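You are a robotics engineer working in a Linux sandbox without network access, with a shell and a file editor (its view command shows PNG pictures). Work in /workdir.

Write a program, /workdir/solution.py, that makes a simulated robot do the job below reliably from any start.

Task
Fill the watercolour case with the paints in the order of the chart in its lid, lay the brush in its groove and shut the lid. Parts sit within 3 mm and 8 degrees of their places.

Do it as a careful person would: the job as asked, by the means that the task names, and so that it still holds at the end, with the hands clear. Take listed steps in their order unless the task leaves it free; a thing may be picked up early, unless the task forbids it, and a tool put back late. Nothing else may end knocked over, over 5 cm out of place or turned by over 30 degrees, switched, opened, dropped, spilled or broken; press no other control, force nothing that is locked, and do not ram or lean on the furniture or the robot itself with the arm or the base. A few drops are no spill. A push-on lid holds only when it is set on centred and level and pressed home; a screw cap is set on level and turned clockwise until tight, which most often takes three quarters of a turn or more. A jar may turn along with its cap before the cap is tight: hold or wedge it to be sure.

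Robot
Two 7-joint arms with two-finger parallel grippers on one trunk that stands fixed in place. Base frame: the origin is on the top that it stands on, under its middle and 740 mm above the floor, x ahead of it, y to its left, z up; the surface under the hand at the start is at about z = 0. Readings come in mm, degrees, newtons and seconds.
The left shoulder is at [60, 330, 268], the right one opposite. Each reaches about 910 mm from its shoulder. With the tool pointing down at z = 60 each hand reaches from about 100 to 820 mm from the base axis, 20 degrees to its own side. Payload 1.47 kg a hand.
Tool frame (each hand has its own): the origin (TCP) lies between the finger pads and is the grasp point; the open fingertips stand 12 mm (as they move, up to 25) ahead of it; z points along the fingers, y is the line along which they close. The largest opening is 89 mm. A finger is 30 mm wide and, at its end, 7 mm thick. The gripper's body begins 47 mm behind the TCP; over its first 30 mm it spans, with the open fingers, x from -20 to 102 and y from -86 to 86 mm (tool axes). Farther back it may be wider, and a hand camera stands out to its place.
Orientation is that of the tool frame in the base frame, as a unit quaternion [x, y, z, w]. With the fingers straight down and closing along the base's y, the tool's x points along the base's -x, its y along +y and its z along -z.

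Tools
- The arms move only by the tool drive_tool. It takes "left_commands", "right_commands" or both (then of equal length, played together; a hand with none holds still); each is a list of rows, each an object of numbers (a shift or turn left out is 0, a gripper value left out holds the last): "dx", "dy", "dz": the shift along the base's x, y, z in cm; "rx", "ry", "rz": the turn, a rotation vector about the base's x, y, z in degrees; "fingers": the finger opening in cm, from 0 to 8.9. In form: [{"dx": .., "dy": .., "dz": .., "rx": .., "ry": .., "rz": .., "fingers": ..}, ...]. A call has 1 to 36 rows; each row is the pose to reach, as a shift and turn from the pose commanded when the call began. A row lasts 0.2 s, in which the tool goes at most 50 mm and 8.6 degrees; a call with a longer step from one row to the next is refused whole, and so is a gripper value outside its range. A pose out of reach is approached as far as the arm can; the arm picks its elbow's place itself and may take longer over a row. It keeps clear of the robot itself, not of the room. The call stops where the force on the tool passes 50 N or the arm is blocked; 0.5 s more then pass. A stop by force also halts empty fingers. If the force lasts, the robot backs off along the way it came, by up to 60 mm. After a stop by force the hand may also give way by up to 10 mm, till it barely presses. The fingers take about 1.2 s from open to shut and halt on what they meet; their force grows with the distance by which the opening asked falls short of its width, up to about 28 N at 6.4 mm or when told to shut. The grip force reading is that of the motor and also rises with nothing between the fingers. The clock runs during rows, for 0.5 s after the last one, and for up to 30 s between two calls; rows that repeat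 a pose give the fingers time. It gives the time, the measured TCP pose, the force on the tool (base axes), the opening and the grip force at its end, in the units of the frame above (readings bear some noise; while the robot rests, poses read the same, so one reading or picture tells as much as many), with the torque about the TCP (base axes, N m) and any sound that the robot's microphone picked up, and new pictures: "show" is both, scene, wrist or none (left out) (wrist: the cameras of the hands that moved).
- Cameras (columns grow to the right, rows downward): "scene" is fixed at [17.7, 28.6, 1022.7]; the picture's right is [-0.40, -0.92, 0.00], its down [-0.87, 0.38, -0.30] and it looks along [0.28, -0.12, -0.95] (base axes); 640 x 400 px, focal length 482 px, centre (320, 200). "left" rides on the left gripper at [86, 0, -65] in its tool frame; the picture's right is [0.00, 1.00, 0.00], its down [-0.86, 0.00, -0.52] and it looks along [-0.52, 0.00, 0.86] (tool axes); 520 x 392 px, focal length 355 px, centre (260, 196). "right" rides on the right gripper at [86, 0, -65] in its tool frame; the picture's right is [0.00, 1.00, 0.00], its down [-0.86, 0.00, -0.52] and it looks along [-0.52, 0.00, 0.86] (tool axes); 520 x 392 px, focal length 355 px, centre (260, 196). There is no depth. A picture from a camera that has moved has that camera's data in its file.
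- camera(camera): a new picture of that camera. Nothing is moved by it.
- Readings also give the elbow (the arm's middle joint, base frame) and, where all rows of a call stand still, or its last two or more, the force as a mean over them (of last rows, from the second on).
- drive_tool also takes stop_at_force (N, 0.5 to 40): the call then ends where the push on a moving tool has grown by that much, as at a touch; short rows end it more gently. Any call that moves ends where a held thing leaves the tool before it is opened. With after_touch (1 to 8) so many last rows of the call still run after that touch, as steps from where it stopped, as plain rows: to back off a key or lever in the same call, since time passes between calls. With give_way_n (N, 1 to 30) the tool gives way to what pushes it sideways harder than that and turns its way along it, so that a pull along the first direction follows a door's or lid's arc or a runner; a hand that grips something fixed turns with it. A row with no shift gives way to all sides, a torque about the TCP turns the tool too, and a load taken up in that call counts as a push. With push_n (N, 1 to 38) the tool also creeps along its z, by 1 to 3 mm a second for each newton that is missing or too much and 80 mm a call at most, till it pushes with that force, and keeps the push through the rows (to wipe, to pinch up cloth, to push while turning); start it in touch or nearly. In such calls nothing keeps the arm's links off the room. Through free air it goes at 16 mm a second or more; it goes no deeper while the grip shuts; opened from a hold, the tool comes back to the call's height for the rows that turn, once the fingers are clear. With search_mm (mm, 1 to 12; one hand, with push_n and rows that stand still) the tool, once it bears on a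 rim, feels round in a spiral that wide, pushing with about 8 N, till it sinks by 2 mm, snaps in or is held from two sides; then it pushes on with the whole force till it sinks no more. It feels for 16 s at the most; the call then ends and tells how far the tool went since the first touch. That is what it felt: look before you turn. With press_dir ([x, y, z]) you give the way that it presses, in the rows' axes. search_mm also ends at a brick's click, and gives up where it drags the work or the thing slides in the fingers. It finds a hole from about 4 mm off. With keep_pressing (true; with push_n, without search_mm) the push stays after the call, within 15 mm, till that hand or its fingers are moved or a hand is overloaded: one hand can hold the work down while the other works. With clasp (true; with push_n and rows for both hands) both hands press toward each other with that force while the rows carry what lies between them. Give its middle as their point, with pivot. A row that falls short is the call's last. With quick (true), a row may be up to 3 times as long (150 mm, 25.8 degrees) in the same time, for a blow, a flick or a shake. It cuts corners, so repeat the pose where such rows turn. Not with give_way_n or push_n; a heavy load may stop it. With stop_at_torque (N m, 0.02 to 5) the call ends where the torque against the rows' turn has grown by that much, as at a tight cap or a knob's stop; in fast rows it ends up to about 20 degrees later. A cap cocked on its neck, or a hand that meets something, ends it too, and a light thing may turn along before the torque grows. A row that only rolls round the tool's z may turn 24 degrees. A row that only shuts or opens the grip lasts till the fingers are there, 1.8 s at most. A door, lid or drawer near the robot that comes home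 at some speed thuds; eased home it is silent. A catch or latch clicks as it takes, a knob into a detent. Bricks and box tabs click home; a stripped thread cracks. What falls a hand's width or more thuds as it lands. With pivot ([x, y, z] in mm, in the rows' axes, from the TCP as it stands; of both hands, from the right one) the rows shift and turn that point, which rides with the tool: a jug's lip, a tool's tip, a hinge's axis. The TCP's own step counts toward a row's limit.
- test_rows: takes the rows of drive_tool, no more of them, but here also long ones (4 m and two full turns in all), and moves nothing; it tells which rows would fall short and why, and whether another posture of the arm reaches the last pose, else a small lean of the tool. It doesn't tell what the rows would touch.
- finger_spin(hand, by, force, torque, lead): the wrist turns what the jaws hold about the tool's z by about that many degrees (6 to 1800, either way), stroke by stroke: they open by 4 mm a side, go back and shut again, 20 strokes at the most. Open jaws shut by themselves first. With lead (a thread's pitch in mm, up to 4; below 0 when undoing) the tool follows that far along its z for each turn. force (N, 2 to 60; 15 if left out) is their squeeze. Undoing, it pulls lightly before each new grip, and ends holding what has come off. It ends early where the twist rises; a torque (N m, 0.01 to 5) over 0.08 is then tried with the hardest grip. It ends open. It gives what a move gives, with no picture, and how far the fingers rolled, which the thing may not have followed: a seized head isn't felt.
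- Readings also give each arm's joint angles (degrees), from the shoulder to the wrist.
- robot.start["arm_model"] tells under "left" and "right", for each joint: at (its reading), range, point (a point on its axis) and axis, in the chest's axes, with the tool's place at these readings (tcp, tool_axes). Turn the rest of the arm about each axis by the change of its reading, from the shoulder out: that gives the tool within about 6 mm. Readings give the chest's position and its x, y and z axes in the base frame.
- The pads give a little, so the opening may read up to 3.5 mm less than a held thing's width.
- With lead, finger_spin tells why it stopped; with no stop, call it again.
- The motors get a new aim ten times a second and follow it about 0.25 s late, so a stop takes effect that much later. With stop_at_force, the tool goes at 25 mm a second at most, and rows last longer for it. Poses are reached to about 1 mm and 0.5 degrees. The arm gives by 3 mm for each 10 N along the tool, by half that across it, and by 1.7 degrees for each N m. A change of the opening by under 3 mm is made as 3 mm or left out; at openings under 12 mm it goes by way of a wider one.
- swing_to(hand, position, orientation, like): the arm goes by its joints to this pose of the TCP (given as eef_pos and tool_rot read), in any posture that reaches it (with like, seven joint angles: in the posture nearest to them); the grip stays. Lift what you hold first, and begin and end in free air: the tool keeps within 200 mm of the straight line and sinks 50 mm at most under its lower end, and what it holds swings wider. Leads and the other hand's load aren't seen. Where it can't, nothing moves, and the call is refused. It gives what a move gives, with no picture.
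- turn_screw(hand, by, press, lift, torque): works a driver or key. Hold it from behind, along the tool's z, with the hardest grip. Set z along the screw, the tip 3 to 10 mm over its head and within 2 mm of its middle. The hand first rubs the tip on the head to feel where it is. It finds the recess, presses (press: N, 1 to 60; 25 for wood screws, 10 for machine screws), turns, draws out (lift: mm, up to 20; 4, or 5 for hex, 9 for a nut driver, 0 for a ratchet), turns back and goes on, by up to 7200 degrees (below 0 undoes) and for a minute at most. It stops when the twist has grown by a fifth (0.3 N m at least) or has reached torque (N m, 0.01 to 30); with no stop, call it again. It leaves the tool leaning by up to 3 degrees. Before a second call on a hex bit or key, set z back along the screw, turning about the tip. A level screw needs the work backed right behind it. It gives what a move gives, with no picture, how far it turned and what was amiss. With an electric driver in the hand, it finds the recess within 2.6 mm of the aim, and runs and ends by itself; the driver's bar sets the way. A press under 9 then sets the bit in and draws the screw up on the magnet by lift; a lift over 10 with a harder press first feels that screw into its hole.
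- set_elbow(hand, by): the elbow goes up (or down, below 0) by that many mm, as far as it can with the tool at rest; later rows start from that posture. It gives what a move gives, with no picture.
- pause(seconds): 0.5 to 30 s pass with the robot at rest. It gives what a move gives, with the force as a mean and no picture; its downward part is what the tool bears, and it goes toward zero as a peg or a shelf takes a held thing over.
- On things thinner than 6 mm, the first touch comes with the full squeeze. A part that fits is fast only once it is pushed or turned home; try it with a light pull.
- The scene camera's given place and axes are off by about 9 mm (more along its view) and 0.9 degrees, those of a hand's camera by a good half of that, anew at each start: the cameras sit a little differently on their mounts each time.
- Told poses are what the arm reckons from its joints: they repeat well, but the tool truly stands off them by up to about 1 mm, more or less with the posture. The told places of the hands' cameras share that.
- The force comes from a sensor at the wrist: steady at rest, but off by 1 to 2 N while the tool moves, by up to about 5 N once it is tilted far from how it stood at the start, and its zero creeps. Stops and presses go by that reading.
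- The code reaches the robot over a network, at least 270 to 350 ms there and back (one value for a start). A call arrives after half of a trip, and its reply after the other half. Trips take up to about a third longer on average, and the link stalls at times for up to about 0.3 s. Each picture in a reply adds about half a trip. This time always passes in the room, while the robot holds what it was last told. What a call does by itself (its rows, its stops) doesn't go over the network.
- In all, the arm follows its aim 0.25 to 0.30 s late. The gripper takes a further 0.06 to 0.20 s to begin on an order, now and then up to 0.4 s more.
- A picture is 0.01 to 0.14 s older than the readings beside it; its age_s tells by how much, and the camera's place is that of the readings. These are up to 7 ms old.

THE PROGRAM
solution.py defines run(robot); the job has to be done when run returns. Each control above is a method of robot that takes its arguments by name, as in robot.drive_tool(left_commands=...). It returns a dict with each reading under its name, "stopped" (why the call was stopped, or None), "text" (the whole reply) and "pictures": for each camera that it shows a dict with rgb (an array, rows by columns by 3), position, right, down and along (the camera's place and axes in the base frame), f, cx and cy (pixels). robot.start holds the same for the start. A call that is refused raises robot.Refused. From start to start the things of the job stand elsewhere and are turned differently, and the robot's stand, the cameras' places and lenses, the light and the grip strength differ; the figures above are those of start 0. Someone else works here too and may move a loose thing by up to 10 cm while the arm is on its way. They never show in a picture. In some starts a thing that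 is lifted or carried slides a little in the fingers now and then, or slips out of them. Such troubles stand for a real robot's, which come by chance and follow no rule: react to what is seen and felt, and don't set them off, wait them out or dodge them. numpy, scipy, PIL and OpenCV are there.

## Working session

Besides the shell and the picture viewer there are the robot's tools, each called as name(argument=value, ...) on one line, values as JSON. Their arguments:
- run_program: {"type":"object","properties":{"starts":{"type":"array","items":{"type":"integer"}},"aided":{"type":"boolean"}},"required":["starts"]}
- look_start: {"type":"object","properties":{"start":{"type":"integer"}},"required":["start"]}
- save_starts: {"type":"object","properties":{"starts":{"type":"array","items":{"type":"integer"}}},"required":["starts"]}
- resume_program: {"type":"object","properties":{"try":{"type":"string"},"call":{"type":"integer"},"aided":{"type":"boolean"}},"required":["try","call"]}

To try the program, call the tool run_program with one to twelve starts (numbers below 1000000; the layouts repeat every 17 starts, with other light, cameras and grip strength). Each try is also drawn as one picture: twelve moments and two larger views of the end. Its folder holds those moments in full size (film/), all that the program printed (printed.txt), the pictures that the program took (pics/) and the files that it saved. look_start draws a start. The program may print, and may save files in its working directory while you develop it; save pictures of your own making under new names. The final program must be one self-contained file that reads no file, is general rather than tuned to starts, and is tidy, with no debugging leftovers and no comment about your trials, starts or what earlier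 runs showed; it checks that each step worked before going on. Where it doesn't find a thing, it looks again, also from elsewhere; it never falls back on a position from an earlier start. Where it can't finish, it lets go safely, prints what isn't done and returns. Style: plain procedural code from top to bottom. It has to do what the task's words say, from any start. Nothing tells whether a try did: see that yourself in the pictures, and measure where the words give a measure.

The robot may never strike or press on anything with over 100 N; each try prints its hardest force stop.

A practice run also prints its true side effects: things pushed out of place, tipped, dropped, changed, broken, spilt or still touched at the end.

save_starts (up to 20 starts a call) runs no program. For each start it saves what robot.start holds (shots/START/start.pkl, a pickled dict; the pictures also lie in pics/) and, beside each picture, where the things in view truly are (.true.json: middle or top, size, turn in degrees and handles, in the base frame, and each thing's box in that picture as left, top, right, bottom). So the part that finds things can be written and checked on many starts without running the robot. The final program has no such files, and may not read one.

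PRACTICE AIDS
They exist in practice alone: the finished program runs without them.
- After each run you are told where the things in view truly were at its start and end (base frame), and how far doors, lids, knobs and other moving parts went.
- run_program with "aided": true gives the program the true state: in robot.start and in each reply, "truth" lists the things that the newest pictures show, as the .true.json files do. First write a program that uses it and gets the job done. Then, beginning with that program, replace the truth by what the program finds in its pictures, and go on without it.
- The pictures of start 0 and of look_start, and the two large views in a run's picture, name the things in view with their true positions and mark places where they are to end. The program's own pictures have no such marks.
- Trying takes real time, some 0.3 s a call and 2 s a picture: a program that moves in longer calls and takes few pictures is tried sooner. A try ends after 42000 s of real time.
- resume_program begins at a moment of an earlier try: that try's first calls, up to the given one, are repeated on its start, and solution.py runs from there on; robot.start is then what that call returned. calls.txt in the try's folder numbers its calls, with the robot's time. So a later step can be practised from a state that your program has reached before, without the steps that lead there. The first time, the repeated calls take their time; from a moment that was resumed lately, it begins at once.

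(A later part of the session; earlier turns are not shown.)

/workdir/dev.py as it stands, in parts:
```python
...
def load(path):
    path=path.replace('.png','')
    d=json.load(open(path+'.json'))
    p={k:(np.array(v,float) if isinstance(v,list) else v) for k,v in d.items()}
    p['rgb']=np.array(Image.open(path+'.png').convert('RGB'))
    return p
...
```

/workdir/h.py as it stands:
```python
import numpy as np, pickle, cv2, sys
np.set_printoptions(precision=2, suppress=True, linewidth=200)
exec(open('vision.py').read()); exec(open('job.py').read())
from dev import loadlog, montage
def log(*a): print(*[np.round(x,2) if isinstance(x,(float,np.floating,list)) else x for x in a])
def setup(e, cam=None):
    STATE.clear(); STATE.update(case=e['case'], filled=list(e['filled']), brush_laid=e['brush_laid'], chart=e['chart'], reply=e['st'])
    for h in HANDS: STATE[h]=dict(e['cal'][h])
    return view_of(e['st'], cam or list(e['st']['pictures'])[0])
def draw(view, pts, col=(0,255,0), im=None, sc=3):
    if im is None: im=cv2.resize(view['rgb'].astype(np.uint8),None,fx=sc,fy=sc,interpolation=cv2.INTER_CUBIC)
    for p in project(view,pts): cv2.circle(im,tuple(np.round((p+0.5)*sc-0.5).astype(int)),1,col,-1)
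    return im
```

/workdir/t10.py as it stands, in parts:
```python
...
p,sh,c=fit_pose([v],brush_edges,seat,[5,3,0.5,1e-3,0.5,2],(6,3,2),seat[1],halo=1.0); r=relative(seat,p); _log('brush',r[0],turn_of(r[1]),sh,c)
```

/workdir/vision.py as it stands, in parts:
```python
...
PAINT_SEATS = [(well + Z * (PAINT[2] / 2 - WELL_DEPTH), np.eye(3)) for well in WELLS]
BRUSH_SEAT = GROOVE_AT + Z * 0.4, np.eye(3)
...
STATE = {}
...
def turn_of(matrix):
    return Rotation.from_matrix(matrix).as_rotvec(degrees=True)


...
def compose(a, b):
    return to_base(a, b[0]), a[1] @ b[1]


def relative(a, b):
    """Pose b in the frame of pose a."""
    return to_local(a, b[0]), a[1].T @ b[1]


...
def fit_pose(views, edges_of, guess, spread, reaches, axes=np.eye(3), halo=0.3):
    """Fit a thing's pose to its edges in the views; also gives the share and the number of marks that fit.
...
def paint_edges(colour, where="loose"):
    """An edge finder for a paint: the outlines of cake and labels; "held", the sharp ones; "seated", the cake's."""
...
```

run_program(starts=[1,3,4,5,6,7,8,9,10,11,12,14], aided=true)

```text
start 1: the program ran to its end; ended at 392 s after 186 calls; force stops 0; side effects: none; picture: runs/021_start1/film.png
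truly, at the start (base frame, mm): watercolour case middle [305.0, -115.0, 17.0], turned -83.0 degrees; orange paint block middle [326.0, -314.0, 17.0], turned -102.0 degrees; red paint block middle [391.0, 153.0, 17.0], turned -75.0 degrees; purple paint block middle [391.0, -405.0, 17.0], turned -93.0 degrees; blue paint block middle [385.0, 213.0, 17.0], turned -84.0 degrees; brown paint block middle [396.0, -285.0, 17.0], turned -76.0 degrees; travel brush middle [256.0, -344.0, 23.0], turned -91.0 degrees; watercolour case lid middle [385.0, -106.0, 68.0], turned to 112.0 degrees (shut 0.0, open 112.0); leaflet middle [607.0, -99.0, 133.0], turned -90.0 degrees; black craft board middle [340.0, -111.0, 5.0], turned -83.0 degrees; pink paint block middle [386.0, 94.0, 17.0], turned -92.0 degrees; teal paint block middle [400.0, -343.0, 17.0], turned -83.0 degrees; black craft board middle [341.0, -344.0, 11.0], turned -90.0 degrees; black craft board middle [346.0, 153.0, 5.0], turned -89.0 degrees
truly, at the end (base frame, mm): watercolour case middle [305.0, -115.0, 17.0], turned -83.0 degrees; black craft board middle [346.0, 153.0, 5.0], turned -89.0 degrees; teal paint block middle [400.0, -343.0, 17.0], turned -83.0 degrees; black craft board middle [341.0, -344.0, 11.0], turned -90.0 degrees; pink paint block middle [386.0, 94.0, 17.0], turned -92.0 degrees; watercolour case lid middle [305.0, -115.0, 37.0], turned to -0.0 degrees (shut 0.0, open 112.0); black craft board middle [340.0, -111.0, 5.0], turned -83.0 degrees; leaflet middle [607.0, -99.0, 133.0], turned -90.0 degrees
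truly, parts that move: watercolour case lid turns from 0 (shut) to 112 (open) degrees: 112 at the start, -0 to 112 on the way, -0 at the end

start 3: the program ran to its end; ended at 565 s after 281 calls; force stops 0; side effects: none; picture: runs/021_start3/film.png
truly, at the start (base frame, mm): watercolour case middle [307.0, -99.0, 17.0], turned -90.0 degrees; orange paint block middle [330.0, -333.0, 17.0], turned -100.0 degrees; red paint block middle [382.0, 144.0, 17.0], turned -77.0 degrees; purple paint block middle [399.0, -421.0, 17.0], turned -90.0 degrees; blue paint block middle [379.0, 204.0, 17.0], turned -86.0 degrees; green paint block middle [281.0, 107.0, 17.0], turned -104.0 degrees; brown paint block middle [398.0, -301.0, 17.0], turned -74.0 degrees; travel brush middle [261.0, -367.0, 23.0], turned -88.0 degrees; watercolour case lid middle [388.0, -99.0, 68.0], turned to 112.0 degrees (shut 0.0, open 112.0); leaflet middle [607.0, -99.0, 133.0], turned -90.0 degrees; pink paint block middle [375.0, 85.0, 17.0], turned -94.0 degrees; black craft board middle [342.0, -99.0, 5.0], turned -90.0 degrees; black craft board middle [337.0, 145.0, 5.0], turned -92.0 degrees; teal paint block middle [405.0, -359.0, 17.0], turned -81.0 degrees; black craft board middle [346.0, -363.0, 11.0], turned -87.0 degrees
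truly, at the end (base frame, mm): watercolour case middle [307.0, -99.0, 17.0], turned -90.0 degrees; yellow paint block middle [318.0, -21.0, 27.0], turned -90.0 degrees; orange paint block middle [318.0, -47.0, 27.0], turned -90.0 degrees; red paint block middle [318.0, -73.0, 27.0], turned -90.0 degrees; purple paint block middle [319.0, -99.0, 27.0], turned -90.0 degrees; blue paint block middle [319.0, -125.0, 27.0], turned -90.0 degrees; green paint block middle [318.0, -151.0, 27.0], turned -91.0 degrees; brown paint block middle [319.0, -177.0, 27.0], turned -90.0 degrees; travel brush middle [276.0, -99.0, 25.0], turned -90.0 degrees; teal paint block middle [405.0, -359.0, 17.0], turned -81.0 degrees; black craft board middle [346.0, -363.0, 11.0], turned -87.0 degrees; black craft board middle [337.0, 145.0, 5.0], turned -92.0 degrees; pink paint block middle [375.0, 85.0, 17.0], turned -94.0 degrees; watercolour case lid middle [389.0, -99.0, 68.0], turned to 112.0 degrees (shut 0.0, open 112.0); black craft board middle [342.0, -99.0, 5.0], turned -90.0 degrees; leaflet middle [607.0, -99.0, 133.0], turned -90.0 degrees
truly, parts that move: watercolour case lid turns from 0 (shut) to 112 (open) degrees: 112 at the start, 112 to 112 on the way, 112 at the end
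Stopped: paint 1 could not be set in. Not done: paint 1, the lid.

start 4: the program ran to its end; ended at 563 s after 291 calls; force stops 0; side effects: none; picture: runs/021_start4/film.png
truly, at the start (base frame, mm): watercolour case middle [307.0, -99.0, 17.0], turned -90.0 degrees; yellow paint block middle [292.0, 181.0, 17.0], turned -84.0 degrees; orange paint block middle [327.0, -324.0, 17.0], turned -110.0 degrees; red paint block middle [387.0, 146.0, 17.0], turned -76.0 degrees; purple paint block middle [380.0, -423.0, 17.0], turned -101.0 degrees; blue paint block middle [381.0, 206.0, 17.0], turned -85.0 degrees; green paint block middle [286.0, 106.0, 17.0], turned -102.0 degrees; brown paint block middle [400.0, -305.0, 17.0], turned -84.0 degrees; travel brush middle [253.0, -345.0, 23.0], turned -98.0 degrees; watercolour case lid middle [388.0, -99.0, 68.0], turned to 112.0 degrees (shut 0.0, open 112.0); leaflet middle [607.0, -99.0, 133.0], turned -90.0 degrees; black craft board middle [342.0, -99.0, 5.0], turned -90.0 degrees; pink paint block middle [381.0, 87.0, 17.0], turned -93.0 degrees; teal paint block middle [396.0, -363.0, 17.0], turned -91.0 degrees; black craft board middle [338.0, -356.0, 11.0], turned -97.0 degrees; black craft board middle [342.0, 146.0, 5.0], turned -90.0 degrees
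truly, at the end (base frame, mm): watercolour case middle [307.0, -99.0, 17.0], turned -90.0 degrees; yellow paint block middle [318.0, -21.0, 27.0], turned -90.0 degrees; orange paint block middle [318.0, -47.0, 27.0], turned -90.0 degrees; red paint block middle [319.0, -73.0, 27.0], turned -90.0 degrees; purple paint block middle [319.0, -99.0, 27.0], turned -90.0 degrees; blue paint block middle [319.0, -125.0, 27.0], turned -90.0 degrees; green paint block middle [318.0, -151.0, 27.0], turned -90.0 degrees; brown paint block middle [318.0, -177.0, 27.0], turned -90.0 degrees; travel brush middle [276.0, -100.0, 25.0], turned -90.0 degrees; teal paint block middle [396.0, -363.0, 17.0], turned -91.0 degrees; black craft board middle [338.0, -356.0, 11.0], turned -97.0 degrees; black craft board middle [342.0, 146.0, 5.0], turned -90.0 degrees; pink paint block middle [381.0, 87.0, 17.0], turned -93.0 degrees; watercolour case lid middle [389.0, -99.0, 68.0], turned to 112.0 degrees (shut 0.0, open 112.0); black craft board middle [342.0, -99.0, 5.0], turned -90.0 degrees; leaflet middle [607.0, -99.0, 133.0], turned -90.0 degrees
truly, parts that move: watercolour case lid turns from 0 (shut) to 112 (open) degrees: 112 at the start, 112 to 112 on the way, 112 at the end
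Stopped: paint 4 could not be set in. Not done: paint 4, the lid.

start 5: the program ran to its end; ended at 393 s after 186 calls; force stops 0; side effects: none; picture: runs/021_start5/film.png
truly, at the start (base frame, mm): watercolour case middle [303.0, -112.0, 17.0], turned -94.0 degrees; orange paint block middle [330.0, -325.0, 17.0], turned -104.0 degrees; red paint block middle [388.0, 152.0, 17.0], turned -77.0 degrees; purple paint block middle [392.0, -417.0, 17.0], turned -94.0 degrees; blue paint block middle [385.0, 212.0, 17.0], turned -86.0 degrees; brown paint block middle [400.0, -298.0, 17.0], turned -78.0 degrees; travel brush middle [258.0, -354.0, 23.0], turned -92.0 degrees; watercolour case lid middle [384.0, -118.0, 68.0], turned to 112.0 degrees (shut 0.0, open 112.0); leaflet middle [607.0, -99.0, 133.0], turned -90.0 degrees; black craft board middle [338.0, -115.0, 5.0], turned -94.0 degrees; pink paint block middle [381.0, 93.0, 17.0], turned -94.0 degrees; teal paint block middle [403.0, -356.0, 17.0], turned -85.0 degrees; black craft board middle [343.0, 154.0, 5.0], turned -92.0 degrees; black craft board middle [344.0, -356.0, 11.0], turned -91.0 degrees
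truly, at the end (base frame, mm): watercolour case middle [303.0, -112.0, 17.0], turned -94.0 degrees; black craft board middle [343.0, 154.0, 5.0], turned -92.0 degrees; teal paint block middle [403.0, -356.0, 17.0], turned -85.0 degrees; black craft board middle [344.0, -356.0, 11.0], turned -91.0 degrees; pink paint block middle [381.0, 93.0, 17.0], turned -94.0 degrees; watercolour case lid middle [303.0, -112.0, 37.0], turned to -0.0 degrees (shut 0.0, open 112.0); black craft board middle [338.0, -115.0, 5.0], turned -94.0 degrees; leaflet middle [607.0, -99.0, 133.0], turned -90.0 degrees
truly, parts that move: watercolour case lid turns from 0 (shut) to 112 (open) degrees: 112 at the start, -0 to 112 on the way, -0 at the end

start 6: the program ran to its end; ended at 397 s after 184 calls; force stops 0; side effects: none; picture: runs/021_start6/film.png
truly, at the start (base frame, mm): watercolour case middle [307.0, -99.0, 17.0], turned -90.0 degrees; yellow paint block middle [292.0, 181.0, 17.0], turned -84.0 degrees; orange paint block middle [340.0, -352.0, 17.0], turned -92.0 degrees; red paint block middle [387.0, 146.0, 17.0], turned -76.0 degrees; purple paint block middle [420.0, -431.0, 17.0], turned -83.0 degrees; blue paint block middle [381.0, 206.0, 17.0], turned -85.0 degrees; green paint block middle [286.0, 106.0, 17.0], turned -102.0 degrees; brown paint block middle [404.0, -312.0, 17.0], turned -67.0 degrees; travel brush middle [276.0, -394.0, 23.0], turned -81.0 degrees; teal paint block middle [418.0, -368.0, 17.0], turned -74.0 degrees; black craft board middle [360.0, -379.0, 11.0], turned -80.0 degrees; watercolour case lid middle [388.0, -99.0, 68.0], turned to 112.0 degrees (shut 0.0, open 112.0); leaflet middle [607.0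, -99.0, 133.0], turned -90.0 degrees; pink paint block middle [381.0, 87.0, 17.0], turned -93.0 degrees; black craft board middle [342.0, -99.0, 5.0], turned -90.0 degrees; black craft board middle [342.0, 146.0, 5.0], turned -90.0 degrees
truly, at the end (base frame, mm): watercolour case middle [307.0, -99.0, 17.0], turned -90.0 degrees; teal paint block middle [418.0, -368.0, 17.0], turned -74.0 degrees; black craft board middle [360.0, -379.0, 11.0], turned -80.0 degrees; black craft board middle [342.0, 146.0, 5.0], turned -90.0 degrees; pink paint block middle [381.0, 87.0, 17.0], turned -93.0 degrees; watercolour case lid middle [307.0, -99.0, 37.0], turned to -0.0 degrees (shut 0.0, open 112.0); black craft board middle [342.0, -99.0, 5.0], turned -90.0 degrees; leaflet middle [607.0, -99.0, 133.0], turned -90.0 degrees
truly, parts that move: watercolour case lid turns from 0 (shut) to 112 (open) degrees: 112 at the start, -0 to 112 on the way, -0 at the end

start 7: the program ran to its end; ended at 394 s after 184 calls; force stops 0; side effects: none; picture: runs/021_start7/film.png
truly, at the start (base frame, mm): watercolour case middle [297.0, -103.0, 17.0], turned -97.0 degrees; yellow paint block middle [293.0, 192.0, 17.0], turned -81.0 degrees; orange paint block middle [333.0, -330.0, 17.0], turned -107.0 degrees; red paint block middle [389.0, 161.0, 17.0], turned -73.0 degrees; purple paint block middle [391.0, -426.0, 17.0], turned -98.0 degrees; blue paint block middle [381.0, 220.0, 17.0], turned -82.0 degrees; green paint block middle [291.0, 116.0, 17.0], turned -99.0 degrees; brown paint block middle [405.0, -308.0, 17.0], turned -81.0 degrees; travel brush middle [260.0, -355.0, 23.0], turned -95.0 degrees; watercolour case lid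 middle [378.0, -113.0, 68.0], turned to 112.0 degrees (shut 0.0, open 112.0); teal paint block middle [404.0, -365.0, 17.0], turned -88.0 degrees; black craft board middle [346.0, -362.0, 11.0], turned -94.0 degrees; leaflet middle [607.0, -99.0, 133.0], turned -90.0 degrees; black craft board middle [332.0, -107.0, 5.0], turned -97.0 degrees; pink paint block middle [386.0, 101.0, 17.0], turned -90.0 degrees; black craft board middle [344.0, 159.0, 5.0], turned -87.0 degrees
truly, at the end (base frame, mm): watercolour case middle [297.0, -103.0, 17.0], turned -97.0 degrees; teal paint block middle [404.0, -365.0, 17.0], turned -88.0 degrees; black craft board middle [346.0, -362.0, 11.0], turned -94.0 degrees; black craft board middle [344.0, 159.0, 5.0], turned -87.0 degrees; pink paint block middle [386.0, 101.0, 17.0], turned -90.0 degrees; watercolour case lid middle [297.0, -103.0, 37.0], turned to -0.0 degrees (shut 0.0, open 112.0); black craft board middle [332.0, -107.0, 5.0], turned -97.0 degrees; leaflet middle [607.0, -99.0, 133.0], turned -90.0 degrees
truly, parts that move: watercolour case lid turns from 0 (shut) to 112 (open) degrees: 112 at the start, -0 to 112 on the way, -0 at the end

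start 8: the program ran to its end; ended at 428 s after 204 calls; force stops 0; side effects: none; picture: runs/021_start8/film.png
truly, at the start (base frame, mm): watercolour case middle [300.0, -104.0, 17.0], turned -99.0 degrees; yellow paint block middle [292.0, 181.0, 17.0], turned -84.0 degrees; orange paint block middle [329.0, -324.0, 17.0], turned -106.0 degrees; red paint block middle [387.0, 146.0, 17.0], turned -76.0 degrees; purple paint block middle [388.0, -419.0, 17.0], turned -96.0 degrees; blue paint block middle [381.0, 206.0, 17.0], turned -85.0 degrees; green paint block middle [286.0, 106.0, 17.0], turned -102.0 degrees; brown paint block middle [400.0, -300.0, 17.0], turned -80.0 degrees; travel brush middle [256.0, -350.0, 23.0], turned -94.0 degrees; watercolour case lid middle [380.0, -117.0, 68.0], turned to 112.0 degrees (shut 0.0, open 112.0); leaflet middle [607.0, -99.0, 133.0], turned -90.0 degrees; teal paint block middle [401.0, -358.0, 17.0], turned -87.0 degrees; black craft board middle [342.0, -355.0, 11.0], turned -93.0 degrees; pink paint block middle [381.0, 87.0, 17.0], turned -93.0 degrees; black craft board middle [334.0, -110.0, 5.0], turned -99.0 degrees; black craft board middle [342.0, 146.0, 5.0], turned -90.0 degrees
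truly, at the end (base frame, mm): watercolour case middle [300.0, -104.0, 17.0], turned -99.0 degrees; teal paint block middle [401.0, -358.0, 17.0], turned -87.0 degrees; black craft board middle [342.0, -355.0, 11.0], turned -93.0 degrees; black craft board middle [342.0, 146.0, 5.0], turned -90.0 degrees; pink paint block middle [381.0, 87.0, 17.0], turned -93.0 degrees; watercolour case lid middle [300.0, -104.0, 37.0], turned to -0.0 degrees (shut 0.0, open 112.0); black craft board middle [334.0, -110.0, 5.0], turned -99.0 degrees; leaflet middle [607.0, -99.0, 133.0], turned -90.0 degrees
truly, parts that move: watercolour case lid turns from 0 (shut) to 112 (open) degrees: 112 at the start, -0 to 112 on the way, -0 at the end

start 9: the program ran to its end; ended at 585 s after 266 calls; force stops 0; side effects: none; picture: runs/021_start9/film.png
truly, at the start (base frame, mm): watercolour case middle [301.0, -112.0, 17.0], turned -89.0 degrees; yellow paint block middle [291.0, 201.0, 17.0], turned -87.0 degrees; orange paint block middle [329.0, -329.0, 17.0], turned -101.0 degrees; red paint block middle [384.0, 161.0, 17.0], turned -79.0 degrees; purple paint block middle [396.0, -418.0, 17.0], turned -92.0 degrees; blue paint block middle [382.0, 221.0, 17.0], turned -88.0 degrees; green paint block middle [282.0, 127.0, 17.0], turned -105.0 degrees; brown paint block middle [398.0, -299.0, 17.0], turned -75.0 degrees; travel brush middle [259.0, -361.0, 23.0], turned -89.0 degrees; watercolour case lid middle [382.0, -111.0, 68.0], turned to 112.0 degrees (shut 0.0, open 112.0); leaflet middle [607.0, -99.0, 133.0], turned -90.0 degrees; black craft board middle [336.0, -112.0, 5.0], turned -89.0 degrees; pink paint block middle [375.0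, 102.0, 17.0], turned -96.0 degrees; teal paint block middle [404.0, -357.0, 17.0], turned -82.0 degrees; black craft board middle [345.0, -359.0, 11.0], turned -89.0 degrees; black craft board middle [339.0, 164.0, 5.0], turned -93.0 degrees
truly, at the end (base frame, mm): watercolour case middle [299.0, -113.0, 17.0], turned -90.0 degrees; black craft board middle [339.0, 164.0, 5.0], turned -93.0 degrees; teal paint block middle [404.0, -357.0, 17.0], turned -82.0 degrees; black craft board middle [345.0, -359.0, 11.0], turned -89.0 degrees; pink paint block middle [375.0, 102.0, 17.0], turned -96.0 degrees; watercolour case lid middle [299.0, -113.0, 37.0], turned to -0.0 degrees (shut 0.0, open 112.0); black craft board middle [336.0, -112.0, 5.0], turned -89.0 degrees; leaflet middle [607.0, -99.0, 133.0], turned -90.0 degrees
truly, parts that move: watercolour case lid turns from 0 (shut) to 112 (open) degrees: 112 at the start, -0 to 112 on the way, -0 at the end

start 10: the program ran to its end; ended at 379 s after 171 calls; force stops 0; side effects: none; picture: runs/021_start10/film.png
truly, at the start (base frame, mm): watercolour case middle [309.0, -107.0, 17.0], turned -93.0 degrees; yellow paint block middle [295.0, 197.0, 17.0], turned -88.0 degrees; orange paint block middle [328.0, -331.0, 17.0], turned -101.0 degrees; red paint block middle [386.0, 154.0, 17.0], turned -80.0 degrees; purple paint block middle [395.0, -420.0, 17.0], turned -92.0 degrees; blue paint block middle [386.0, 214.0, 17.0], turned -89.0 degrees; green paint block middle [283.0, 123.0, 17.0], turned -107.0 degrees; brown paint block middle [396.0, -300.0, 17.0], turned -75.0 degrees; travel brush middle [258.0, -363.0, 23.0], turned -89.0 degrees; watercolour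 case lid middle [390.0, -111.0, 68.0], turned to 112.0 degrees (shut 0.0, open 112.0); leaflet middle [607.0, -99.0, 133.0], turned -90.0 degrees; teal paint block middle [402.0, -358.0, 17.0], turned -82.0 degrees; black craft board middle [343.0, -361.0, 11.0], turned -88.0 degrees; pink paint block middle [376.0, 96.0, 17.0], turned -97.0 degrees; black craft board middle [344.0, -109.0, 5.0], turned -93.0 degrees; black craft board middle [342.0, 158.0, 5.0], turned -95.0 degrees
truly, at the end (base frame, mm): watercolour case middle [309.0, -107.0, 17.0], turned -93.0 degrees; teal paint block middle [402.0, -358.0, 17.0], turned -82.0 degrees; black craft board middle [342.0, 158.0, 5.0], turned -95.0 degrees; black craft board middle [343.0, -361.0, 11.0], turned -88.0 degrees; pink paint block middle [376.0, 96.0, 17.0], turned -97.0 degrees; watercolour case lid middle [309.0, -107.0, 37.0], turned to -0.0 degrees (shut 0.0, open 112.0); black craft board middle [344.0, -109.0, 5.0], turned -93.0 degrees; leaflet middle [607.0, -99.0, 133.0], turned -90.0 degrees
truly, parts that move: watercolour case lid turns from 0 (shut) to 112 (open) degrees: 112 at the start, -0 to 112 on the way, -0 at the end

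start 11: the program ran to its end; ended at 448 s after 212 calls; force stops 0; side effects: none; picture: runs/021_start11/film.png
truly, at the start (base frame, mm): watercolour case middle [302.0, -123.0, 17.0], turned -83.0 degrees; yellow paint block middle [292.0, 181.0, 17.0], turned -84.0 degrees; orange paint block middle [326.0, -314.0, 17.0], turned -102.0 degrees; red paint block middle [386.0, 146.0, 17.0], turned -76.0 degrees; purple paint block middle [391.0, -405.0, 17.0], turned -93.0 degrees; blue paint block middle [381.0, 206.0, 17.0], turned -85.0 degrees; green paint block middle [286.0, 106.0, 17.0], turned -102.0 degrees; brown paint block middle [396.0, -285.0, 17.0], turned -76.0 degrees; travel brush middle [256.0, -344.0, 23.0], turned -91.0 degrees; watercolour case lid middle [383.0, -113.0, 68.0], turned to 112.0 degrees (shut 0.0, open 112.0); leaflet middle [607.0, -99.0, 133.0], turned -90.0 degrees; pink paint block middle [381.0, 87.0, 17.0], turned -93.0 degrees; black craft board middle [337.0, -118.0, 5.0], turned -83.0 degrees; black craft board middle [342.0, 146.0, 5.0], turned -90.0 degrees; teal paint block middle [400.0, -343.0, 17.0], turned -83.0 degrees; black craft board middle [341.0, -344.0, 11.0], turned -90.0 degrees
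truly, at the end (base frame, mm): watercolour case middle [302.0, -122.0, 17.0], turned -83.0 degrees; black craft board middle [342.0, 146.0, 5.0], turned -90.0 degrees; teal paint block middle [400.0, -343.0, 17.0], turned -83.0 degrees; pink paint block middle [381.0, 87.0, 17.0], turned -93.0 degrees; black craft board middle [341.0, -344.0, 11.0], turned -90.0 degrees; watercolour case lid middle [302.0, -122.0, 37.0], turned to -0.0 degrees (shut 0.0, open 112.0); black craft board middle [337.0, -118.0, 5.0], turned -83.0 degrees; leaflet middle [607.0, -99.0, 133.0], turned -90.0 degrees
truly, parts that move: watercolour case lid turns from 0 (shut) to 112 (open) degrees: 112 at the start, -0 to 112 on the way, -0 at the end

start 12: the program ran to its end; ended at 412 s after 193 calls; force stops 0; side effects: none; picture: runs/021_start12/film.png
truly, at the start (base frame, mm): watercolour case middle [298.0, -115.0, 17.0], turned -88.0 degrees; yellow paint block middle [289.0, 182.0, 17.0], turned -84.0 degrees; orange paint block middle [326.0, -314.0, 17.0], turned -102.0 degrees; red paint block middle [383.0, 147.0, 17.0], turned -76.0 degrees; purple paint block middle [391.0, -405.0, 17.0], turned -93.0 degrees; blue paint block middle [379.0, 206.0, 17.0], turned -85.0 degrees; green paint block middle [283.0, 107.0, 17.0], turned -102.0 degrees; brown paint block middle [396.0, -285.0, 17.0], turned -76.0 degrees; travel brush middle [255.0, -344.0, 23.0], turned -91.0 degrees; leaflet middle [607.0, -99.0, 133.0], turned -90.0 degrees; watercolour case lid middle [379.0, -112.0, 68.0], turned to 112.0 degrees (shut 0.0, open 112.0); pink paint block middle [378.0, 87.0, 17.0], turned -93.0 degrees; black craft board middle [333.0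, -114.0, 5.0], turned -88.0 degrees; teal paint block middle [400.0, -343.0, 17.0], turned -83.0 degrees; black craft board middle [341.0, -344.0, 11.0], turned -90.0 degrees; black craft board middle [338.0, 147.0, 5.0], turned -90.0 degrees
truly, at the end (base frame, mm): watercolour case middle [298.0, -115.0, 17.0], turned -88.0 degrees; black craft board middle [338.0, 147.0, 5.0], turned -90.0 degrees; teal paint block middle [400.0, -343.0, 17.0], turned -83.0 degrees; black craft board middle [341.0, -344.0, 11.0], turned -90.0 degrees; pink paint block middle [378.0, 87.0, 17.0], turned -93.0 degrees; watercolour case lid middle [298.0, -115.0, 37.0], turned to -0.0 degrees (shut 0.0, open 112.0); black craft board middle [333.0, -114.0, 5.0], turned -88.0 degrees; leaflet middle [607.0, -99.0, 133.0], turned -90.0 degrees
truly, parts that move: watercolour case lid turns from 0 (shut) to 112 (open) degrees: 112 at the start, -0 to 112 on the way, -0 at the end

start 14: the program ran to its end; ended at 1122 s after 532 calls; force stops 0; side effects: none; picture: runs/021_start14/film.png
truly, at the start (base frame, mm): watercolour case middle [311.0, -111.0, 17.0], turned -87.0 degrees; yellow paint block middle [292.0, 181.0, 17.0], turned -84.0 degrees; orange paint block middle [336.0, -339.0, 17.0], turned -95.0 degrees; red paint block middle [387.0, 146.0, 17.0], turned -76.0 degrees; purple paint block middle [412.0, -421.0, 17.0], turned -86.0 degrees; blue paint block middle [381.0, 206.0, 17.0], turned -85.0 degrees; green paint block middle [286.0, 106.0, 17.0], turned -102.0 degrees; brown paint block middle [402.0, -302.0, 17.0], turned -69.0 degrees; travel brush middle [269.0, -378.0, 23.0], turned -84.0 degrees; black craft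 board middle [355.0, -367.0, 11.0], turned -83.0 degrees; teal paint block middle [413.0, -359.0, 17.0], turned -76.0 degrees; watercolour case lid middle [392.0, -106.0, 68.0], turned to 112.0 degrees (shut 0.0, open 112.0); leaflet middle [610.0, -98.0, 133.0], turned -89.0 degrees; pink paint block middle [381.0, 87.0, 17.0], turned -93.0 degrees; black craft board middle [345.0, -109.0, 5.0], turned -87.0 degrees; black craft board middle [342.0, 146.0, 5.0], turned -90.0 degrees
truly, at the end (base frame, mm): watercolour case middle [311.0, -111.0, 17.0], turned -87.0 degrees; yellow paint block middle [318.0, -33.0, 27.0], turned -87.0 degrees; orange paint block middle [319.0, -58.0, 27.0], turned -87.0 degrees; red paint block middle [320.0, -85.0, 27.0], turned -87.0 degrees; purple paint block middle [322.0, -110.0, 27.0], turned -87.0 degrees; blue paint block middle [324.0, -136.0, 27.0], turned -87.0 degrees; green paint block middle [324.0, -163.0, 27.0], turned -87.0 degrees; brown paint block middle [326.0, -188.0, 27.0], turned -86.0 degrees; travel brush middle [280.0, -113.0, 25.0], turned -86.0 degrees; teal paint block middle [413.0, -359.0, 17.0], turned -76.0 degrees; black craft board middle [354.0, -367.0, 11.0], turned -83.0 degrees; black craft board middle [342.0, 146.0, 5.0], turned -90.0 degrees; pink paint block middle [381.0, 87.0, 17.0], turned -93.0 degrees; watercolour case lid middle [392.0, -106.0, 68.0], turned to 112.0 degrees (shut 0.0, open 112.0); black craft board middle [345.0, -109.0, 5.0], turned -87.0 degrees; leaflet middle [610.0, -98.0, 133.0], turned -89.0 degrees
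truly, parts that move: watercolour case lid turns from 0 (shut) to 112 (open) degrees: 112 at the start, 112 to 112 on the way, 112 at the end
Stopped: paint 7 could not be set in. Not done: paint 7, the lid.
```

```bash
cd /workdir; for s in 3 4 14; do echo == $s; grep -v hardest runs/021_start$s/log.txt | grep -E "sits|HUNT|SET|INSERT|SEARCH|pick left|pick fit|calibrated" | cut -c1-130 | awk 'NR<=2 || NR>24' | head -40; done
```

```text
== 3
  22.1 calibrated left [ 307.39 -101.01   25.  ] -90.10 [ 90.56  -2.72 -66.03] [1.   1.   0.98 0.98]
  73.8 calibrated right [307.57 -98.72  25.  ] -89.80 [ 85.64   1.67 -65.01] [0.99 0.98 0.97 1.  ]
 293.0 INSERT [0.15 0.04 0.41] [-0.1  0.4  1.1]
 296.1 sits 5 [ 0.26 -0.04  0.05] [-0.02 -0.47 -0.78] 1.00 1.04
 306.5 pick fit [ 398.72 -301.75   15.99] 106.39 [-0.02 -0.    1.  ] 1.00 0.31
 309.6 pick left 0.26
 322.4 INSERT [0.11 0.18 0.28] [-0.6  0.   1. ]
 325.9 sits 6 [0.11 0.24 0.05] [ 0.05 -0.38  0.39] 1.00 0.65
 357.1 brush sits [ 0.49 -0.45  0.08] [ 0.    0.25 -0.44] 0.84
 377.1 sits 0 [1.9  0.1  4.39] [ 0.54 -2.19 -0.21] 0.81 0.89
 377.1 sits 1 [ 1.72 -0.23  4.06] [-1.   -3.98  0.37] 0.81 0.46
 377.1 sits 2 [1.24 0.02 3.66] [ 0.02 -3.19 -0.53] 0.81 0.64
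 377.1 sits 3 [1.05 0.32 3.29] [ 0.72 -2.68  0.18] 0.81 0.89
 377.1 sits 4 [0.45 0.34 3.21] [ 0.78 -0.21 -0.23] 0.81 0.81
 377.1 sits 5 [ 0.05 -0.14  3.55] [ 0.55  2.54 -0.72] 0.81 1.34
 377.1 sits 6 [-0.24 -1.75  4.26] [-1.27  3.72  0.24] 0.90 0.77
 377.1 brush sits [ 0.54 -0.96 -0.4 ] [ 0.    0.26 -0.09] 0.71
 377.1 HUNT paint 1 [319.47 -22.18  26.8 ]
 389.1 pick fit [317.53 -22.35  25.18] 89.73 [-0. -0.  1.] 1.00 0.62
 392.0 pick left 10.14
 394.6 HUNT paint 1 [317.45 -22.93  28.13]
 401.7 pick fit [317.   -22.37  26.01] 89.95 [-0.    0.01  1.  ] 1.00 0.64
 404.6 pick left 9.81
 407.1 HUNT paint 1 [317.52 -23.08  27.53]
 414.3 pick fit [316.87 -22.22  26.38] 89.84 [-0. -0.  1.] 1.00 0.64
 417.1 pick left 9.16
 419.6 HUNT paint 1 [317.99 -23.01  27.28]
 426.7 pick fit [317.48 -22.41  25.22] 89.74 [-0.01  0.    1.  ] 1.00 0.63
 429.6 pick left 10.59
 432.3 HUNT paint 1 [318.04 -22.98  27.26]
 439.4 pick fit [317.41 -22.23  25.57] 89.72 [ 0. -0.  1.] 1.00 0.63
 442.5 pick left 10.06
 444.9 HUNT paint 1 [318.26 -22.97  27.32]
 451.9 pick fit [317.61 -22.42  25.37] 89.73 [-0.01  0.    1.  ] 1.00 0.62
 454.7 pick left 10.23
 457.3 HUNT paint 1 [318.23 -22.77  27.51]
 464.2 pick fit [317.85 -22.32  24.84] 89.86 [ 0.   -0.01  1.  ] 1.00 0.62
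 467.2 pick left 10.47
 469.7 HUNT paint 1 [318.21 -22.73  27.5 ]
 476.8 pick fit [317.55 -22.39  25.51] 89.72 [-0.01 -0.    1.  ] 1.00 0.63
== 4
  17.6 calibrated left [306.68 -98.71  25.  ] -90.00 [ 84.48  -1.32 -63.58] [0.99 0.99 0.99 0.98]
  64.3 calibrated right [308.52 -99.17  25.  ] -90.00 [ 88.14   2.97 -60.39] [0.99 0.98 0.97 0.99]
 272.2 pick fit [285.83 106.62  16.31] 78.13 [-0.01  0.    1.  ] 1.00 0.35
 275.1 pick left 0.39
 284.6 INSERT [0.29 0.08 0.42] [0.7 0.  0.3]
 287.7 sits 5 [0.02 0.05 0.07] [-0.   -0.26  0.12] 1.00 0.90
 297.6 pick fit [ 400.18 -305.33   18.62] 96.21 [-0.02 -0.    1.  ] 0.98 0.28
 300.6 pick left 0.28
 309.5 INSERT [-0.01  0.49  6.1 ] [-0.2  0.2  0. ]
 314.6 INSERT [ 0.22 -0.1   0.79] [-0.2  0.2  0.6]
 317.5 sits 6 [ 0.02 -0.06  0.07] [ 0.04 -0.48 -0.13] 1.00 0.67
 344.8 brush sits [ 1.9  -0.19  0.02] [-0.    0.1   0.05] 0.86
 362.6 sits 0 [-0.7  -0.2  -1.02] [-1.34  0.1   0.75] 0.99 0.79
 362.6 sits 1 [-0.36  0.21 -2.16] [ 0.02 -2.83 -0.52] 1.00 0.70
 362.6 sits 2 [-0.08  0.6  -1.83] [ 0.83 -3.55 -0.  ] 0.94 0.64
 362.6 sits 3 [-0.04  0.46 -2.26] [ 1.03 -3.32 -0.37] 0.86 0.67
 362.6 sits 4 [ 0.01  0.5  -1.99] [ 0.49 -0.15  0.8 ] 0.91 1.06
 362.6 sits 5 [-0.68  0.13 -1.6 ] [-0.25  2.82 -0.04] 1.00 1.05
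 362.6 sits 6 [-0.92 -0.04 -1.33] [-0.42  4.43 -0.54] 0.96 0.80
 362.6 brush sits [ 1.34 -0.05  0.59] [0.   0.91 0.23] 0.78
 362.6 HUNT paint 4 [317.61 -99.06  26.8 ]
 389.3 pick fit [319.1  -99.26  27.73] 89.75 [0.   0.01 1.  ] 1.00 0.36
 392.1 pick left 8.08
 394.4 HUNT paint 4 [319.55 -99.47  27.79]
 401.1 pick fit [319.13 -99.14  27.6 ] 89.79 [0.   0.01 1.  ] 1.00 0.37
 403.8 pick left 8.61
 406.1 HUNT paint 4 [319.06 -99.41  29.16]
 412.7 pick fit [318.98 -99.19  28.12] 89.77 [0.   0.01 1.  ] 1.00 0.37
 415.5 pick left 7.65
 417.8 HUNT paint 4 [318.92 -99.47  29.72]
 424.4 pick fit [318.94 -99.31  27.87] 89.75 [0.   0.01 1.  ] 1.00 0.37
 427.2 pick left 7.99
 429.5 HUNT paint 4 [318.87 -99.35  29.03]
 436.1 pick fit [319.48 -99.21  26.97] 89.79 [0.   0.01 1.  ] 1.00 0.37
 438.9 pick left 9.06
 441.3 HUNT paint 4 [319.22 -99.26  28.33]
 447.9 pick fit [319.71 -99.3   27.05] 89.70 [-0.    0.01  1.  ] 1.00 0.37
 450.9 pick left 8.66
 453.2 HUNT paint 4 [319.19 -99.49  28.15]
 459.9 pick fit [319.26 -99.25  27.62] 89.75 [0.   0.01 1.  ] 1.00 0.37
== 14
  18.8 calibrated left [ 310.78 -111.54   25.  ] -86.96 [ 88.2   -5.42 -61.42] [1.   0.98 0.98 0.97]
  68.1 calibrated right [ 310.62 -110.94   25.  ] -86.66 [ 87.51   6.71 -68.86] [1.   0.98 0.97 1.  ]
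 287.0 pick fit [286.9  105.1   16.61] 77.83 [-0.04 -0.    1.  ] 0.89 0.31
 290.1 pick left 0.55
 300.4 INSERT [0.39 0.08 0.55] [-0.3  0.2  0.3]
 303.3 sits 5 [ 0.82 -0.02  0.01] [-0.07 -0.47 -0.47] 1.00 1.19
 314.1 pick fit [ 402.16 -303.23   20.58] 110.73 [-0.   -0.01  1.  ] 0.45 -0.07
 318.9 pick fit [ 359.06 -331.44   16.53] 111.08 [-0.02 -0.    1.  ] 1.00 0.38
 322.2 pick left 0.27
 333.1 INSERT [-0.07  0.45  0.28] [-0.2  0.4  0.2]
 336.1 sits 6 [0.17 0.34 0.05] [ 0.02 -0.35  0.45] 1.00 0.60
 369.4 brush sits [0.73 0.02 0.09] [-0.    0.22  0.29] 0.87
 389.7 sits 0 [0.46 0.38 0.02] [-0.65 -2.18  0.1 ] 0.99 0.78
 389.7 sits 1 [-0.03 -0.08 -0.14] [-0.24 -3.28 -0.03] 1.00 0.53
 389.7 sits 2 [ 0.75 -0.4  -0.42] [-0.11 -3.66 -0.63] 0.99 0.65
 389.7 sits 3 [ 0.37  0.51 -0.87] [ 0.06 -4.52 -0.12] 0.99 1.15
 389.7 sits 4 [ 0.36  0.59 -0.77] [-0.04 -0.59 -0.1 ] 1.00 0.83
 389.7 sits 5 [ 0.16 -0.33 -0.09] [-0.64  4.72 -0.52] 1.00 1.06
 389.7 sits 6 [-0.97  0.28  0.5 ] [-1.85  7.11 -0.17] 0.96 0.83
 389.7 brush sits [ 0.98 -0.1   0.2 ] [-0.    1.66  0.35] 0.70
 389.7 HUNT paint 7 [ 326.28 -188.71   26.8 ]
 438.7 pick fit [ 325.93 -188.03   26.64] 93.49 [-0.01  0.    1.  ] 1.00 0.38
 441.9 pick left 8.68
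 444.4 HUNT paint 7 [ 325.8  -187.53   28.12]
 490.7 pick fit [ 326.29 -188.14   25.53] 93.41 [-0.  0.  1.] 1.00 0.36
 493.7 pick left 10.20
 496.1 HUNT paint 7 [ 325.93 -187.48   28.31]
 542.0 pick fit [ 326.15 -188.33   25.92] 93.46 [-0.  0.  1.] 1.00 0.36
 545.0 pick left 9.69
 547.5 HUNT paint 7 [ 326.05 -187.44   28.  ]
 593.8 pick fit [ 325.94 -188.29   26.43] 93.43 [-0.01  0.01  1.  ] 1.00 0.36
 596.9 pick left 9.29
 599.4 HUNT paint 7 [ 325.79 -187.4    27.98]
 645.4 pick fit [ 325.87 -188.3    26.64] 93.54 [0. 0. 1.] 1.00 0.36
 648.5 pick left 8.98
 651.0 HUNT paint 7 [ 325.86 -187.4    28.2 ]
 697.0 pick fit [ 325.67 -188.14   27.15] 93.43 [-0.    0.01  1.  ] 1.00 0.37
 700.2 pick left 8.55
 702.7 HUNT paint 7 [ 325.97 -187.33   28.17]
 747.7 pick fit [ 325.71 -188.22   26.89] 93.46 [-0.    0.01  1.  ] 1.00 0.37
```

```bash
cd /workdir; grep -v hardest runs/021_start3/log.txt | awk '$1>355 && $1<378' | cut -c1-200 | head -14; cat > t19.py <<'E'
exec(open('h.py').read())
import glob,re
for run in sorted(glob.glob('runs/02[01]_*')):
    name=run.split('/')[1]
    txt=open(run+'/log.txt').read().split('\n')
    i=[n for n,l in enumerate(txt) if ' sits 1 ' in l and ' sits 0 ' in txt[n-1]][0]
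    pics=[int(re.search(r'pic (\d+)',l).group(1)) for l in txt[:i] if '  pic ' in l][-2:]
    L=pickle.load(open(run+'/log.pkl','rb'))
    print(name)
    for j in pics:
        e=L[j]
        for p in e['st']['pictures'].values(): p['rgb']=cv2.imdecode(p['rgb'],-1)
        v=setup(e); c=[x for x in e['st']['truth'] if x['name']=='watercolour case'][0]
        case,share,n=fit_pose([v],case_edges,STATE['case'],[5,5,3,1,1,3],(6,4,2))
        out=[]
        for k in range(7):
            seat=compose(case,PAINT_SEATS[k])
            pose,sh,_=fit_pose([v],paint_edges(STATE['chart'][k],'seated'),seat,[3,3,0.3,0.5,0.5,4],(5,3,2))
            out.append("%4.1f %4.1f %.2f"%(*relative(seat,pose)[0][:2],sh))
        pose,sh,_=fit_pose([v],brush_edges,compose(case,BRUSH_SEAT),[5,3,0.3,1e-3,0.3,2],(8,4,2),case[1],halo=1.0)
        print('  age %.2f'%p.get('age_s',-1),(case[0]-[*c['centre'][:2],25]).round(1),turn_of(case[1])[:2].round(1),'%.2f'%share,' | '.join(out),'| B',relative(compose(case,BRUSH_SEAT),pose)[0][:2].round(1),'%.2f'%sh)
E
python3 t19.py
```

```text
 357.1 view case 0.79 [ 308. -100.   25.]
 357.1 case fit [0.   0.37 0.43] 1.00 122
 357.1 brush sits [ 0.49 -0.45  0.08] [ 0.    0.25 -0.44] 0.84
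 360.8    ! call 171 swing_to ['left q [ 16 -26   3 149   2  57 -61]', 'right q [ 14 -35   0 155  -6  61  99]']
 367.7    pic 45 call 174 ['left'] 
 370.1 view case 0.75 [ 308. -102.   25.]
 370.1 case fit [-0.33 -2.14 -0.25] 1.00 122
 375.4    pic 46 call 177 ['left'] 
 377.1 view case 0.82 [ 308. -100.   25.]
 377.1 case fit [1.15 0.79 0.33] 1.00 122
 377.1 sits 0 [1.9  0.1  4.39] [ 0.54 -2.19 -0.21] 0.81 0.89
 377.1 sits 1 [ 1.72 -0.23  4.06] [-1.   -3.98  0.37] 0.81 0.46
 377.1 sits 2 [1.24 0.02 3.66] [ 0.02 -3.19 -0.53] 0.81 0.64
 377.1 sits 3 [1.05 0.32 3.29] [ 0.72 -2.68  0.18] 0.81 0.89
020_start13
  age 0.02 [ 0.6 -0.6  0.1] [-0.1 -0.1] 1.00  0.3 -0.3 1.00 | -0.0 -0.1 1.00 |  0.2  0.3 1.00 | -0.2 -0.2 1.00 | -0.4  0.0 1.00 |  0.4 -0.1 1.00 | -0.2  0.3 1.00 | B [ 0.7 -0.6] 0.83
  age 0.04 [ 0.3 -0.3 -0.1] [ 0.2 -0.1] 1.00  0.3  0.0 1.00 |  0.1 -0.0 1.00 |  0.2  0.4 1.00 | -0.0  0.1 1.00 | -0.3  0.2 1.00 |  0.5  0.1 1.00 | -0.2  0.4 1.00 | B [ 1.1 -0.7] 0.77
020_start15
  age 0.10 [-0.1  0.6 -0.1] [0.1 0.2] 1.00 -0.0 -0.2 1.00 |  0.4  0.1 1.00 |  0.1 -0.3 1.00 |  0.3 -0.1 1.00 | -0.3  0.0 1.00 | -0.3 -0.4 1.00 |  0.5  0.3 1.00 | B [ 1.8 -0.1] 0.84
  age 0.10 [0.  0.5 0. ] [-0.2  0. ] 1.00 -0.1 -0.1 1.00 |  0.5  0.1 1.00 | -0.1 -0.3 1.00 |  0.0  0.0 1.00 | -0.4  0.0 1.00 | -0.6 -0.3 1.00 |  0.2  0.3 1.00 | B [ 1.4 -0.1] 0.90
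020_start16
  age 0.05 [-0.4 -0.7 -0.2] [ 0.1 -0.4] 0.99 -0.3  0.2 1.00 | -0.0 -0.2 1.00 |  0.5  0.1 1.00 | -0.1 -0.2 1.00 | -0.5 -0.0 1.00 | -0.0 -0.1 1.00 | -0.2  0.0 1.00 | B [-0.5  0.1] 0.82
  age 0.04 [-0.5 -0.4 -0.2] [0.4 0.2] 1.00 -0.1  0.4 1.00 |  0.3 -0.0 1.00 |  0.7  0.4 1.00 |  0.2  0.1 1.00 | -0.2  0.2 1.00 |  0.3  0.2 1.00 |  0.0  0.1 1.00 | B [-0.7  0. ] 0.90
020_start2
  age 0.05 [-0.  -0.8 -0.2] [-0.  -0.2] 1.00 -0.3 -0.2 1.00 |  0.5 -0.5 1.00 |  0.2  0.1 1.00 |  0.1 -0.1 1.00 | -0.5 -0.5 1.00 | -0.4 -0.2 1.00 | -0.3 -0.5 1.00 | B [-1.1 -0.1] 0.73
  age 0.04 [-0.  -0.6  0.1] [0.2 0.1] 1.00 -0.3  0.0 0.99 |  0.7 -0.4 1.00 |  0.4  0.2 1.00 |  0.4  0.1 1.00 | -0.2 -0.3 1.00 | -0.4 -0.0 1.00 | -0.3 -0.4 1.00 | B [-0.5  0. ] 0.80
021_start1
  age 0.02 [-0.2  0.  -0.4] [ 0.  -0.4] 1.00  0.0 -0.1 1.00 | -0.0 -0.2 1.00 |  0.5  0.1 1.00 | -0.3  0.3 1.00 |  0.5 -0.3 1.00 | -0.2 -0.2 1.00 | -0.3  0.2 1.00 | B [-0.  -0.1] 0.79
  age 0.03 [-0.5  0.2 -0. ] [0.  0.3] 1.00  0.2  0.1 1.00 |  0.3 -0.1 1.00 |  0.7  0.1 1.00 | -0.0  0.3 1.00 |  0.8 -0.2 1.00 |  0.0 -0.3 1.00 | -0.3  0.2 1.00 | B [ 0.4 -0.1] 0.79
021_start10
  age 0.04 [ 0.  -0.3 -0.1] [-0. -0.] 1.00  0.2 -0.4 1.00 |  0.1 -0.1 1.00 | -0.1 -0.6 1.00 |  0.0  0.1 1.00 | -0.3 -0.4 1.00 | -0.4 -0.3 1.00 | -0.0  0.2 1.00 | B [2.1 0. ] 0.80
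  age 0.03 [ 0.1 -0.8  0.1] [-0.   0.1] 1.00  0.2 -0.0 1.00 |  0.2  0.2 1.00 | -0.2 -0.4 1.00 |  0.0  0.3 1.00 | -0.3 -0.2 1.00 | -0.4 -0.2 1.00 |  0.0  0.3 1.00 | B [ 2. -0.] 0.76
021_start11
  age 0.13 [ 0.5 -0.2  0.1] [-0. -0.] 1.00 -0.2  0.0 1.00 | -0.2  0.2 1.00 |  0.1  0.2 1.00 |  0.4 -0.4 1.00 |  0.0 -0.7 1.00 | -0.3  0.1 1.00 | -0.2 -0.6 1.00 | B [ 0.5 -0.5] 0.83
  age 0.12 [ 0.7 -0.5  0.2] [ 0.2 -0.1] 1.00  0.0  0.3 1.00 | -0.0  0.4 1.00 |  0.2  0.4 1.00 |  0.5 -0.1 1.00 |  0.2 -0.5 1.00 | -0.2  0.2 1.00 | -0.2 -0.7 1.00 | B [ 0.8 -0.6] 0.78
021_start12
  age 0.11 [ 0.4 -0.1  0.5] [ 0.  -0.3] 0.99  0.4 -0.0 1.00 |  0.2  0.3 0.99 |  0.5 -0.1 1.00 |  0.0  0.1 1.00 |  0.3 -0.5 1.00 | -0.3 -0.1 1.00 | -0.3  0.2 1.00 | B [0.7 0.4] 0.77
  age 0.11 [ 0.2 -0.1  0.4] [ 0.1 -0. ] 1.00  0.5  0.0 1.00 |  0.4  0.5 0.96 |  0.8 -0.0 1.00 |  0.2  0.2 1.00 |  0.6 -0.4 1.00 | -0.2 -0.2 1.00 | -0.4  0.3 1.00 | B [0.8 0.3] 0.67
021_start14
  age 0.09 [-0.5 -0.2  0.4] [ 0.2 -0.6] 0.98  0.6  0.3 1.00 | -0.0 -0.2 1.00 |  0.6 -0.5 1.00 | -0.0  0.2 1.00 |  0.2  0.3 1.00 |  0.5 -0.3 1.00 | -0.3  0.3 1.00 | B [1.1 0.1] 0.76
  age 0.09 [ 0.1 -0.4  0.2] [ 0.1 -0.1] 1.00  0.5  0.4 1.00 | -0.1 -0.1 1.00 |  0.7 -0.5 0.97 |  0.3  0.3 0.97 |  0.5  0.5 1.00 |  0.7 -0.4 1.00 | -0.3  0.5 1.00 | B [1.3 0. ] 0.68
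021_start3
  age 0.05 [ 0.1 -1.7 -0. ] [ 0.1 -0.7] 1.00  0.4 -0.4 1.00 |  0.3 -0.6 1.00 |  0.2 -0.2 1.00 |  0.1 -0.0 1.00 | -0.1  0.1 1.00 | -0.2 -0.3 1.00 | -0.1  0.2 1.00 | B [ 0.5 -0.6] 0.82
  age 0.05 [ 1.4 -1.2  0.1] [0.2 0.2] 1.00  0.5 -0.1 1.00 |  0.4 -0.3 1.00 |  0.2 -0.1 1.00 |  0.3  0.2 1.00 | -0.0  0.2 1.00 | -0.1 -0.2 1.00 | -0.1  0.3 1.00 | B [ 0.8 -0.6] 0.76
021_start4
  age 0.04 [ 0.1  0.4 -0.1] [-0.2  0.1] 1.00 -0.4 -0.4 1.00 | -0.1 -0.3 1.00 | -0.1  0.3 1.00 | -0.1  0.2 1.00 |  0.2  0.2 1.00 | -0.3 -0.1 1.00 | -0.3 -0.1 1.00 | B [ 1.7 -0.2] 0.85
  age 0.04 [-0.4 -0.1 -0.2] [ 0.2 -0. ] 1.00 -0.5  0.0 1.00 |  0.2  0.1 1.00 |  0.0  0.4 1.00 |  0.1  0.4 1.00 |  0.3  0.3 1.00 | -0.3  0.0 1.00 | -0.4 -0.1 1.00 | B [ 1.9 -0.1] 0.78
021_start5
  age 0.04 [ 0.7 -0.3 -0.1] [ 0. -0.] 1.00  0.2 -0.2 1.00 |  0.4 -0.2 1.00 | -0.1  0.2 1.00 | -0.1  0.2 1.00 | -0.2 -0.0 1.00 | -0.4 -0.3 1.00 |  0.0  0.1 1.00 | B [1.3 0.3] 0.81
  age 0.04 [ 0.7 -0.2 -0.4] [-0.   0.3] 1.00  0.1  0.1 1.00 |  0.4  0.1 1.00 |  0.0  0.4 1.00 | -0.1  0.4 1.00 | -0.1  0.2 1.00 | -0.4 -0.2 1.00 |  0.0  0.3 1.00 | B [1.3 0.2] 0.82
021_start6
  age 0.10 [0.6 0.1 0.2] [ 0.1 -0.2] 0.99 -0.2 -0.5 1.00 |  0.5 -0.2 1.00 |  0.5 -0.4 1.00 |  0.4 -0.7 1.00 | -0.0  0.1 1.00 | -0.2  0.3 1.00 |  0.3  0.0 1.00 | B [1.2 0.5] 0.80
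  age 0.08 [ 0.5 -0.1 -0. ] [0.2 0. ] 1.00  0.0 -0.1 1.00 |  0.8  0.1 1.00 |  0.6 -0.2 1.00 |  0.6 -0.5 1.00 |  0.2  0.4 1.00 | -0.1  0.5 0.97 |  0.4  0.2 1.00 | B [1.2 0.4] 0.80
021_start7
  age 0.03 [-0.6 -0.8 -0. ] [-0.1 -0.1] 1.00 -0.3 -0.3 1.00 |  0.1 -0.5 1.00 | -0.1  0.0 1.00 |  0.1  0.1 1.00 | -0.4 -0.4 1.00 | -0.5 -0.3 1.00 |  0.4 -0.6 1.00 | B [ 1.8 -0.6] 0.79
  age 0.04 [-0.6 -0.9  0.1] [0.1 0.1] 1.00 -0.1  0.0 1.00 |  0.4 -0.3 1.00 |  0.1  0.2 1.00 |  0.3  0.3 1.00 | -0.1 -0.2 1.00 | -0.4 -0.2 1.00 |  0.5 -0.5 1.00 | B [ 1.8 -0.5] 0.79
021_start8
  age 0.05 [-1.2 -0.   0.2] [-0.  -0.3] 1.00  0.6 -0.2 1.00 | -0.0 -0.1 1.00 |  0.6 -0.5 1.00 | -0.2 -0.1 1.00 |  0.5  0.1 1.00 |  0.4  0.4 1.00 |  0.1 -0.5 1.00 | B [ 0.9 -0.5] 0.74
  age 0.05 [-1.2  0.1  0.1] [-0.2  0.1] 1.00  0.6 -0.0 1.00 |  0.0 -0.1 0.99 |  0.8 -0.5 1.00 |  0.0 -0.0 1.00 |  0.7  0.1 1.00 |  0.6  0.3 1.00 |  0.2 -0.8 1.00 | B [ 1.2 -0.6] 0.66
021_start9
  age 0.07 [-0.4  0.   0.5] [ 0.  -0.2] 0.99  0.5 -0.4 1.00 | -0.2 -0.1 0.99 |  0.7 -0.3 1.00 | -0.2  0.4 1.00 |  0.5  0.3 1.00 | -0.4  0.3 0.99 | -0.2 -0.3 1.00 | B [2.8 0.1] 0.83
  age 0.08 [ 0.  -0.1  0.6] [ 0.1 -0.1] 1.00  0.7 -0.4 1.00 | -0.0  0.0 1.00 |  1.0 -0.3 0.96 |  0.1  0.5 1.00 |  0.8  0.3 1.00 | -0.3  0.3 1.00 | -0.2 -0.5 1.00 | B [3.  0.1] 0.77
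```

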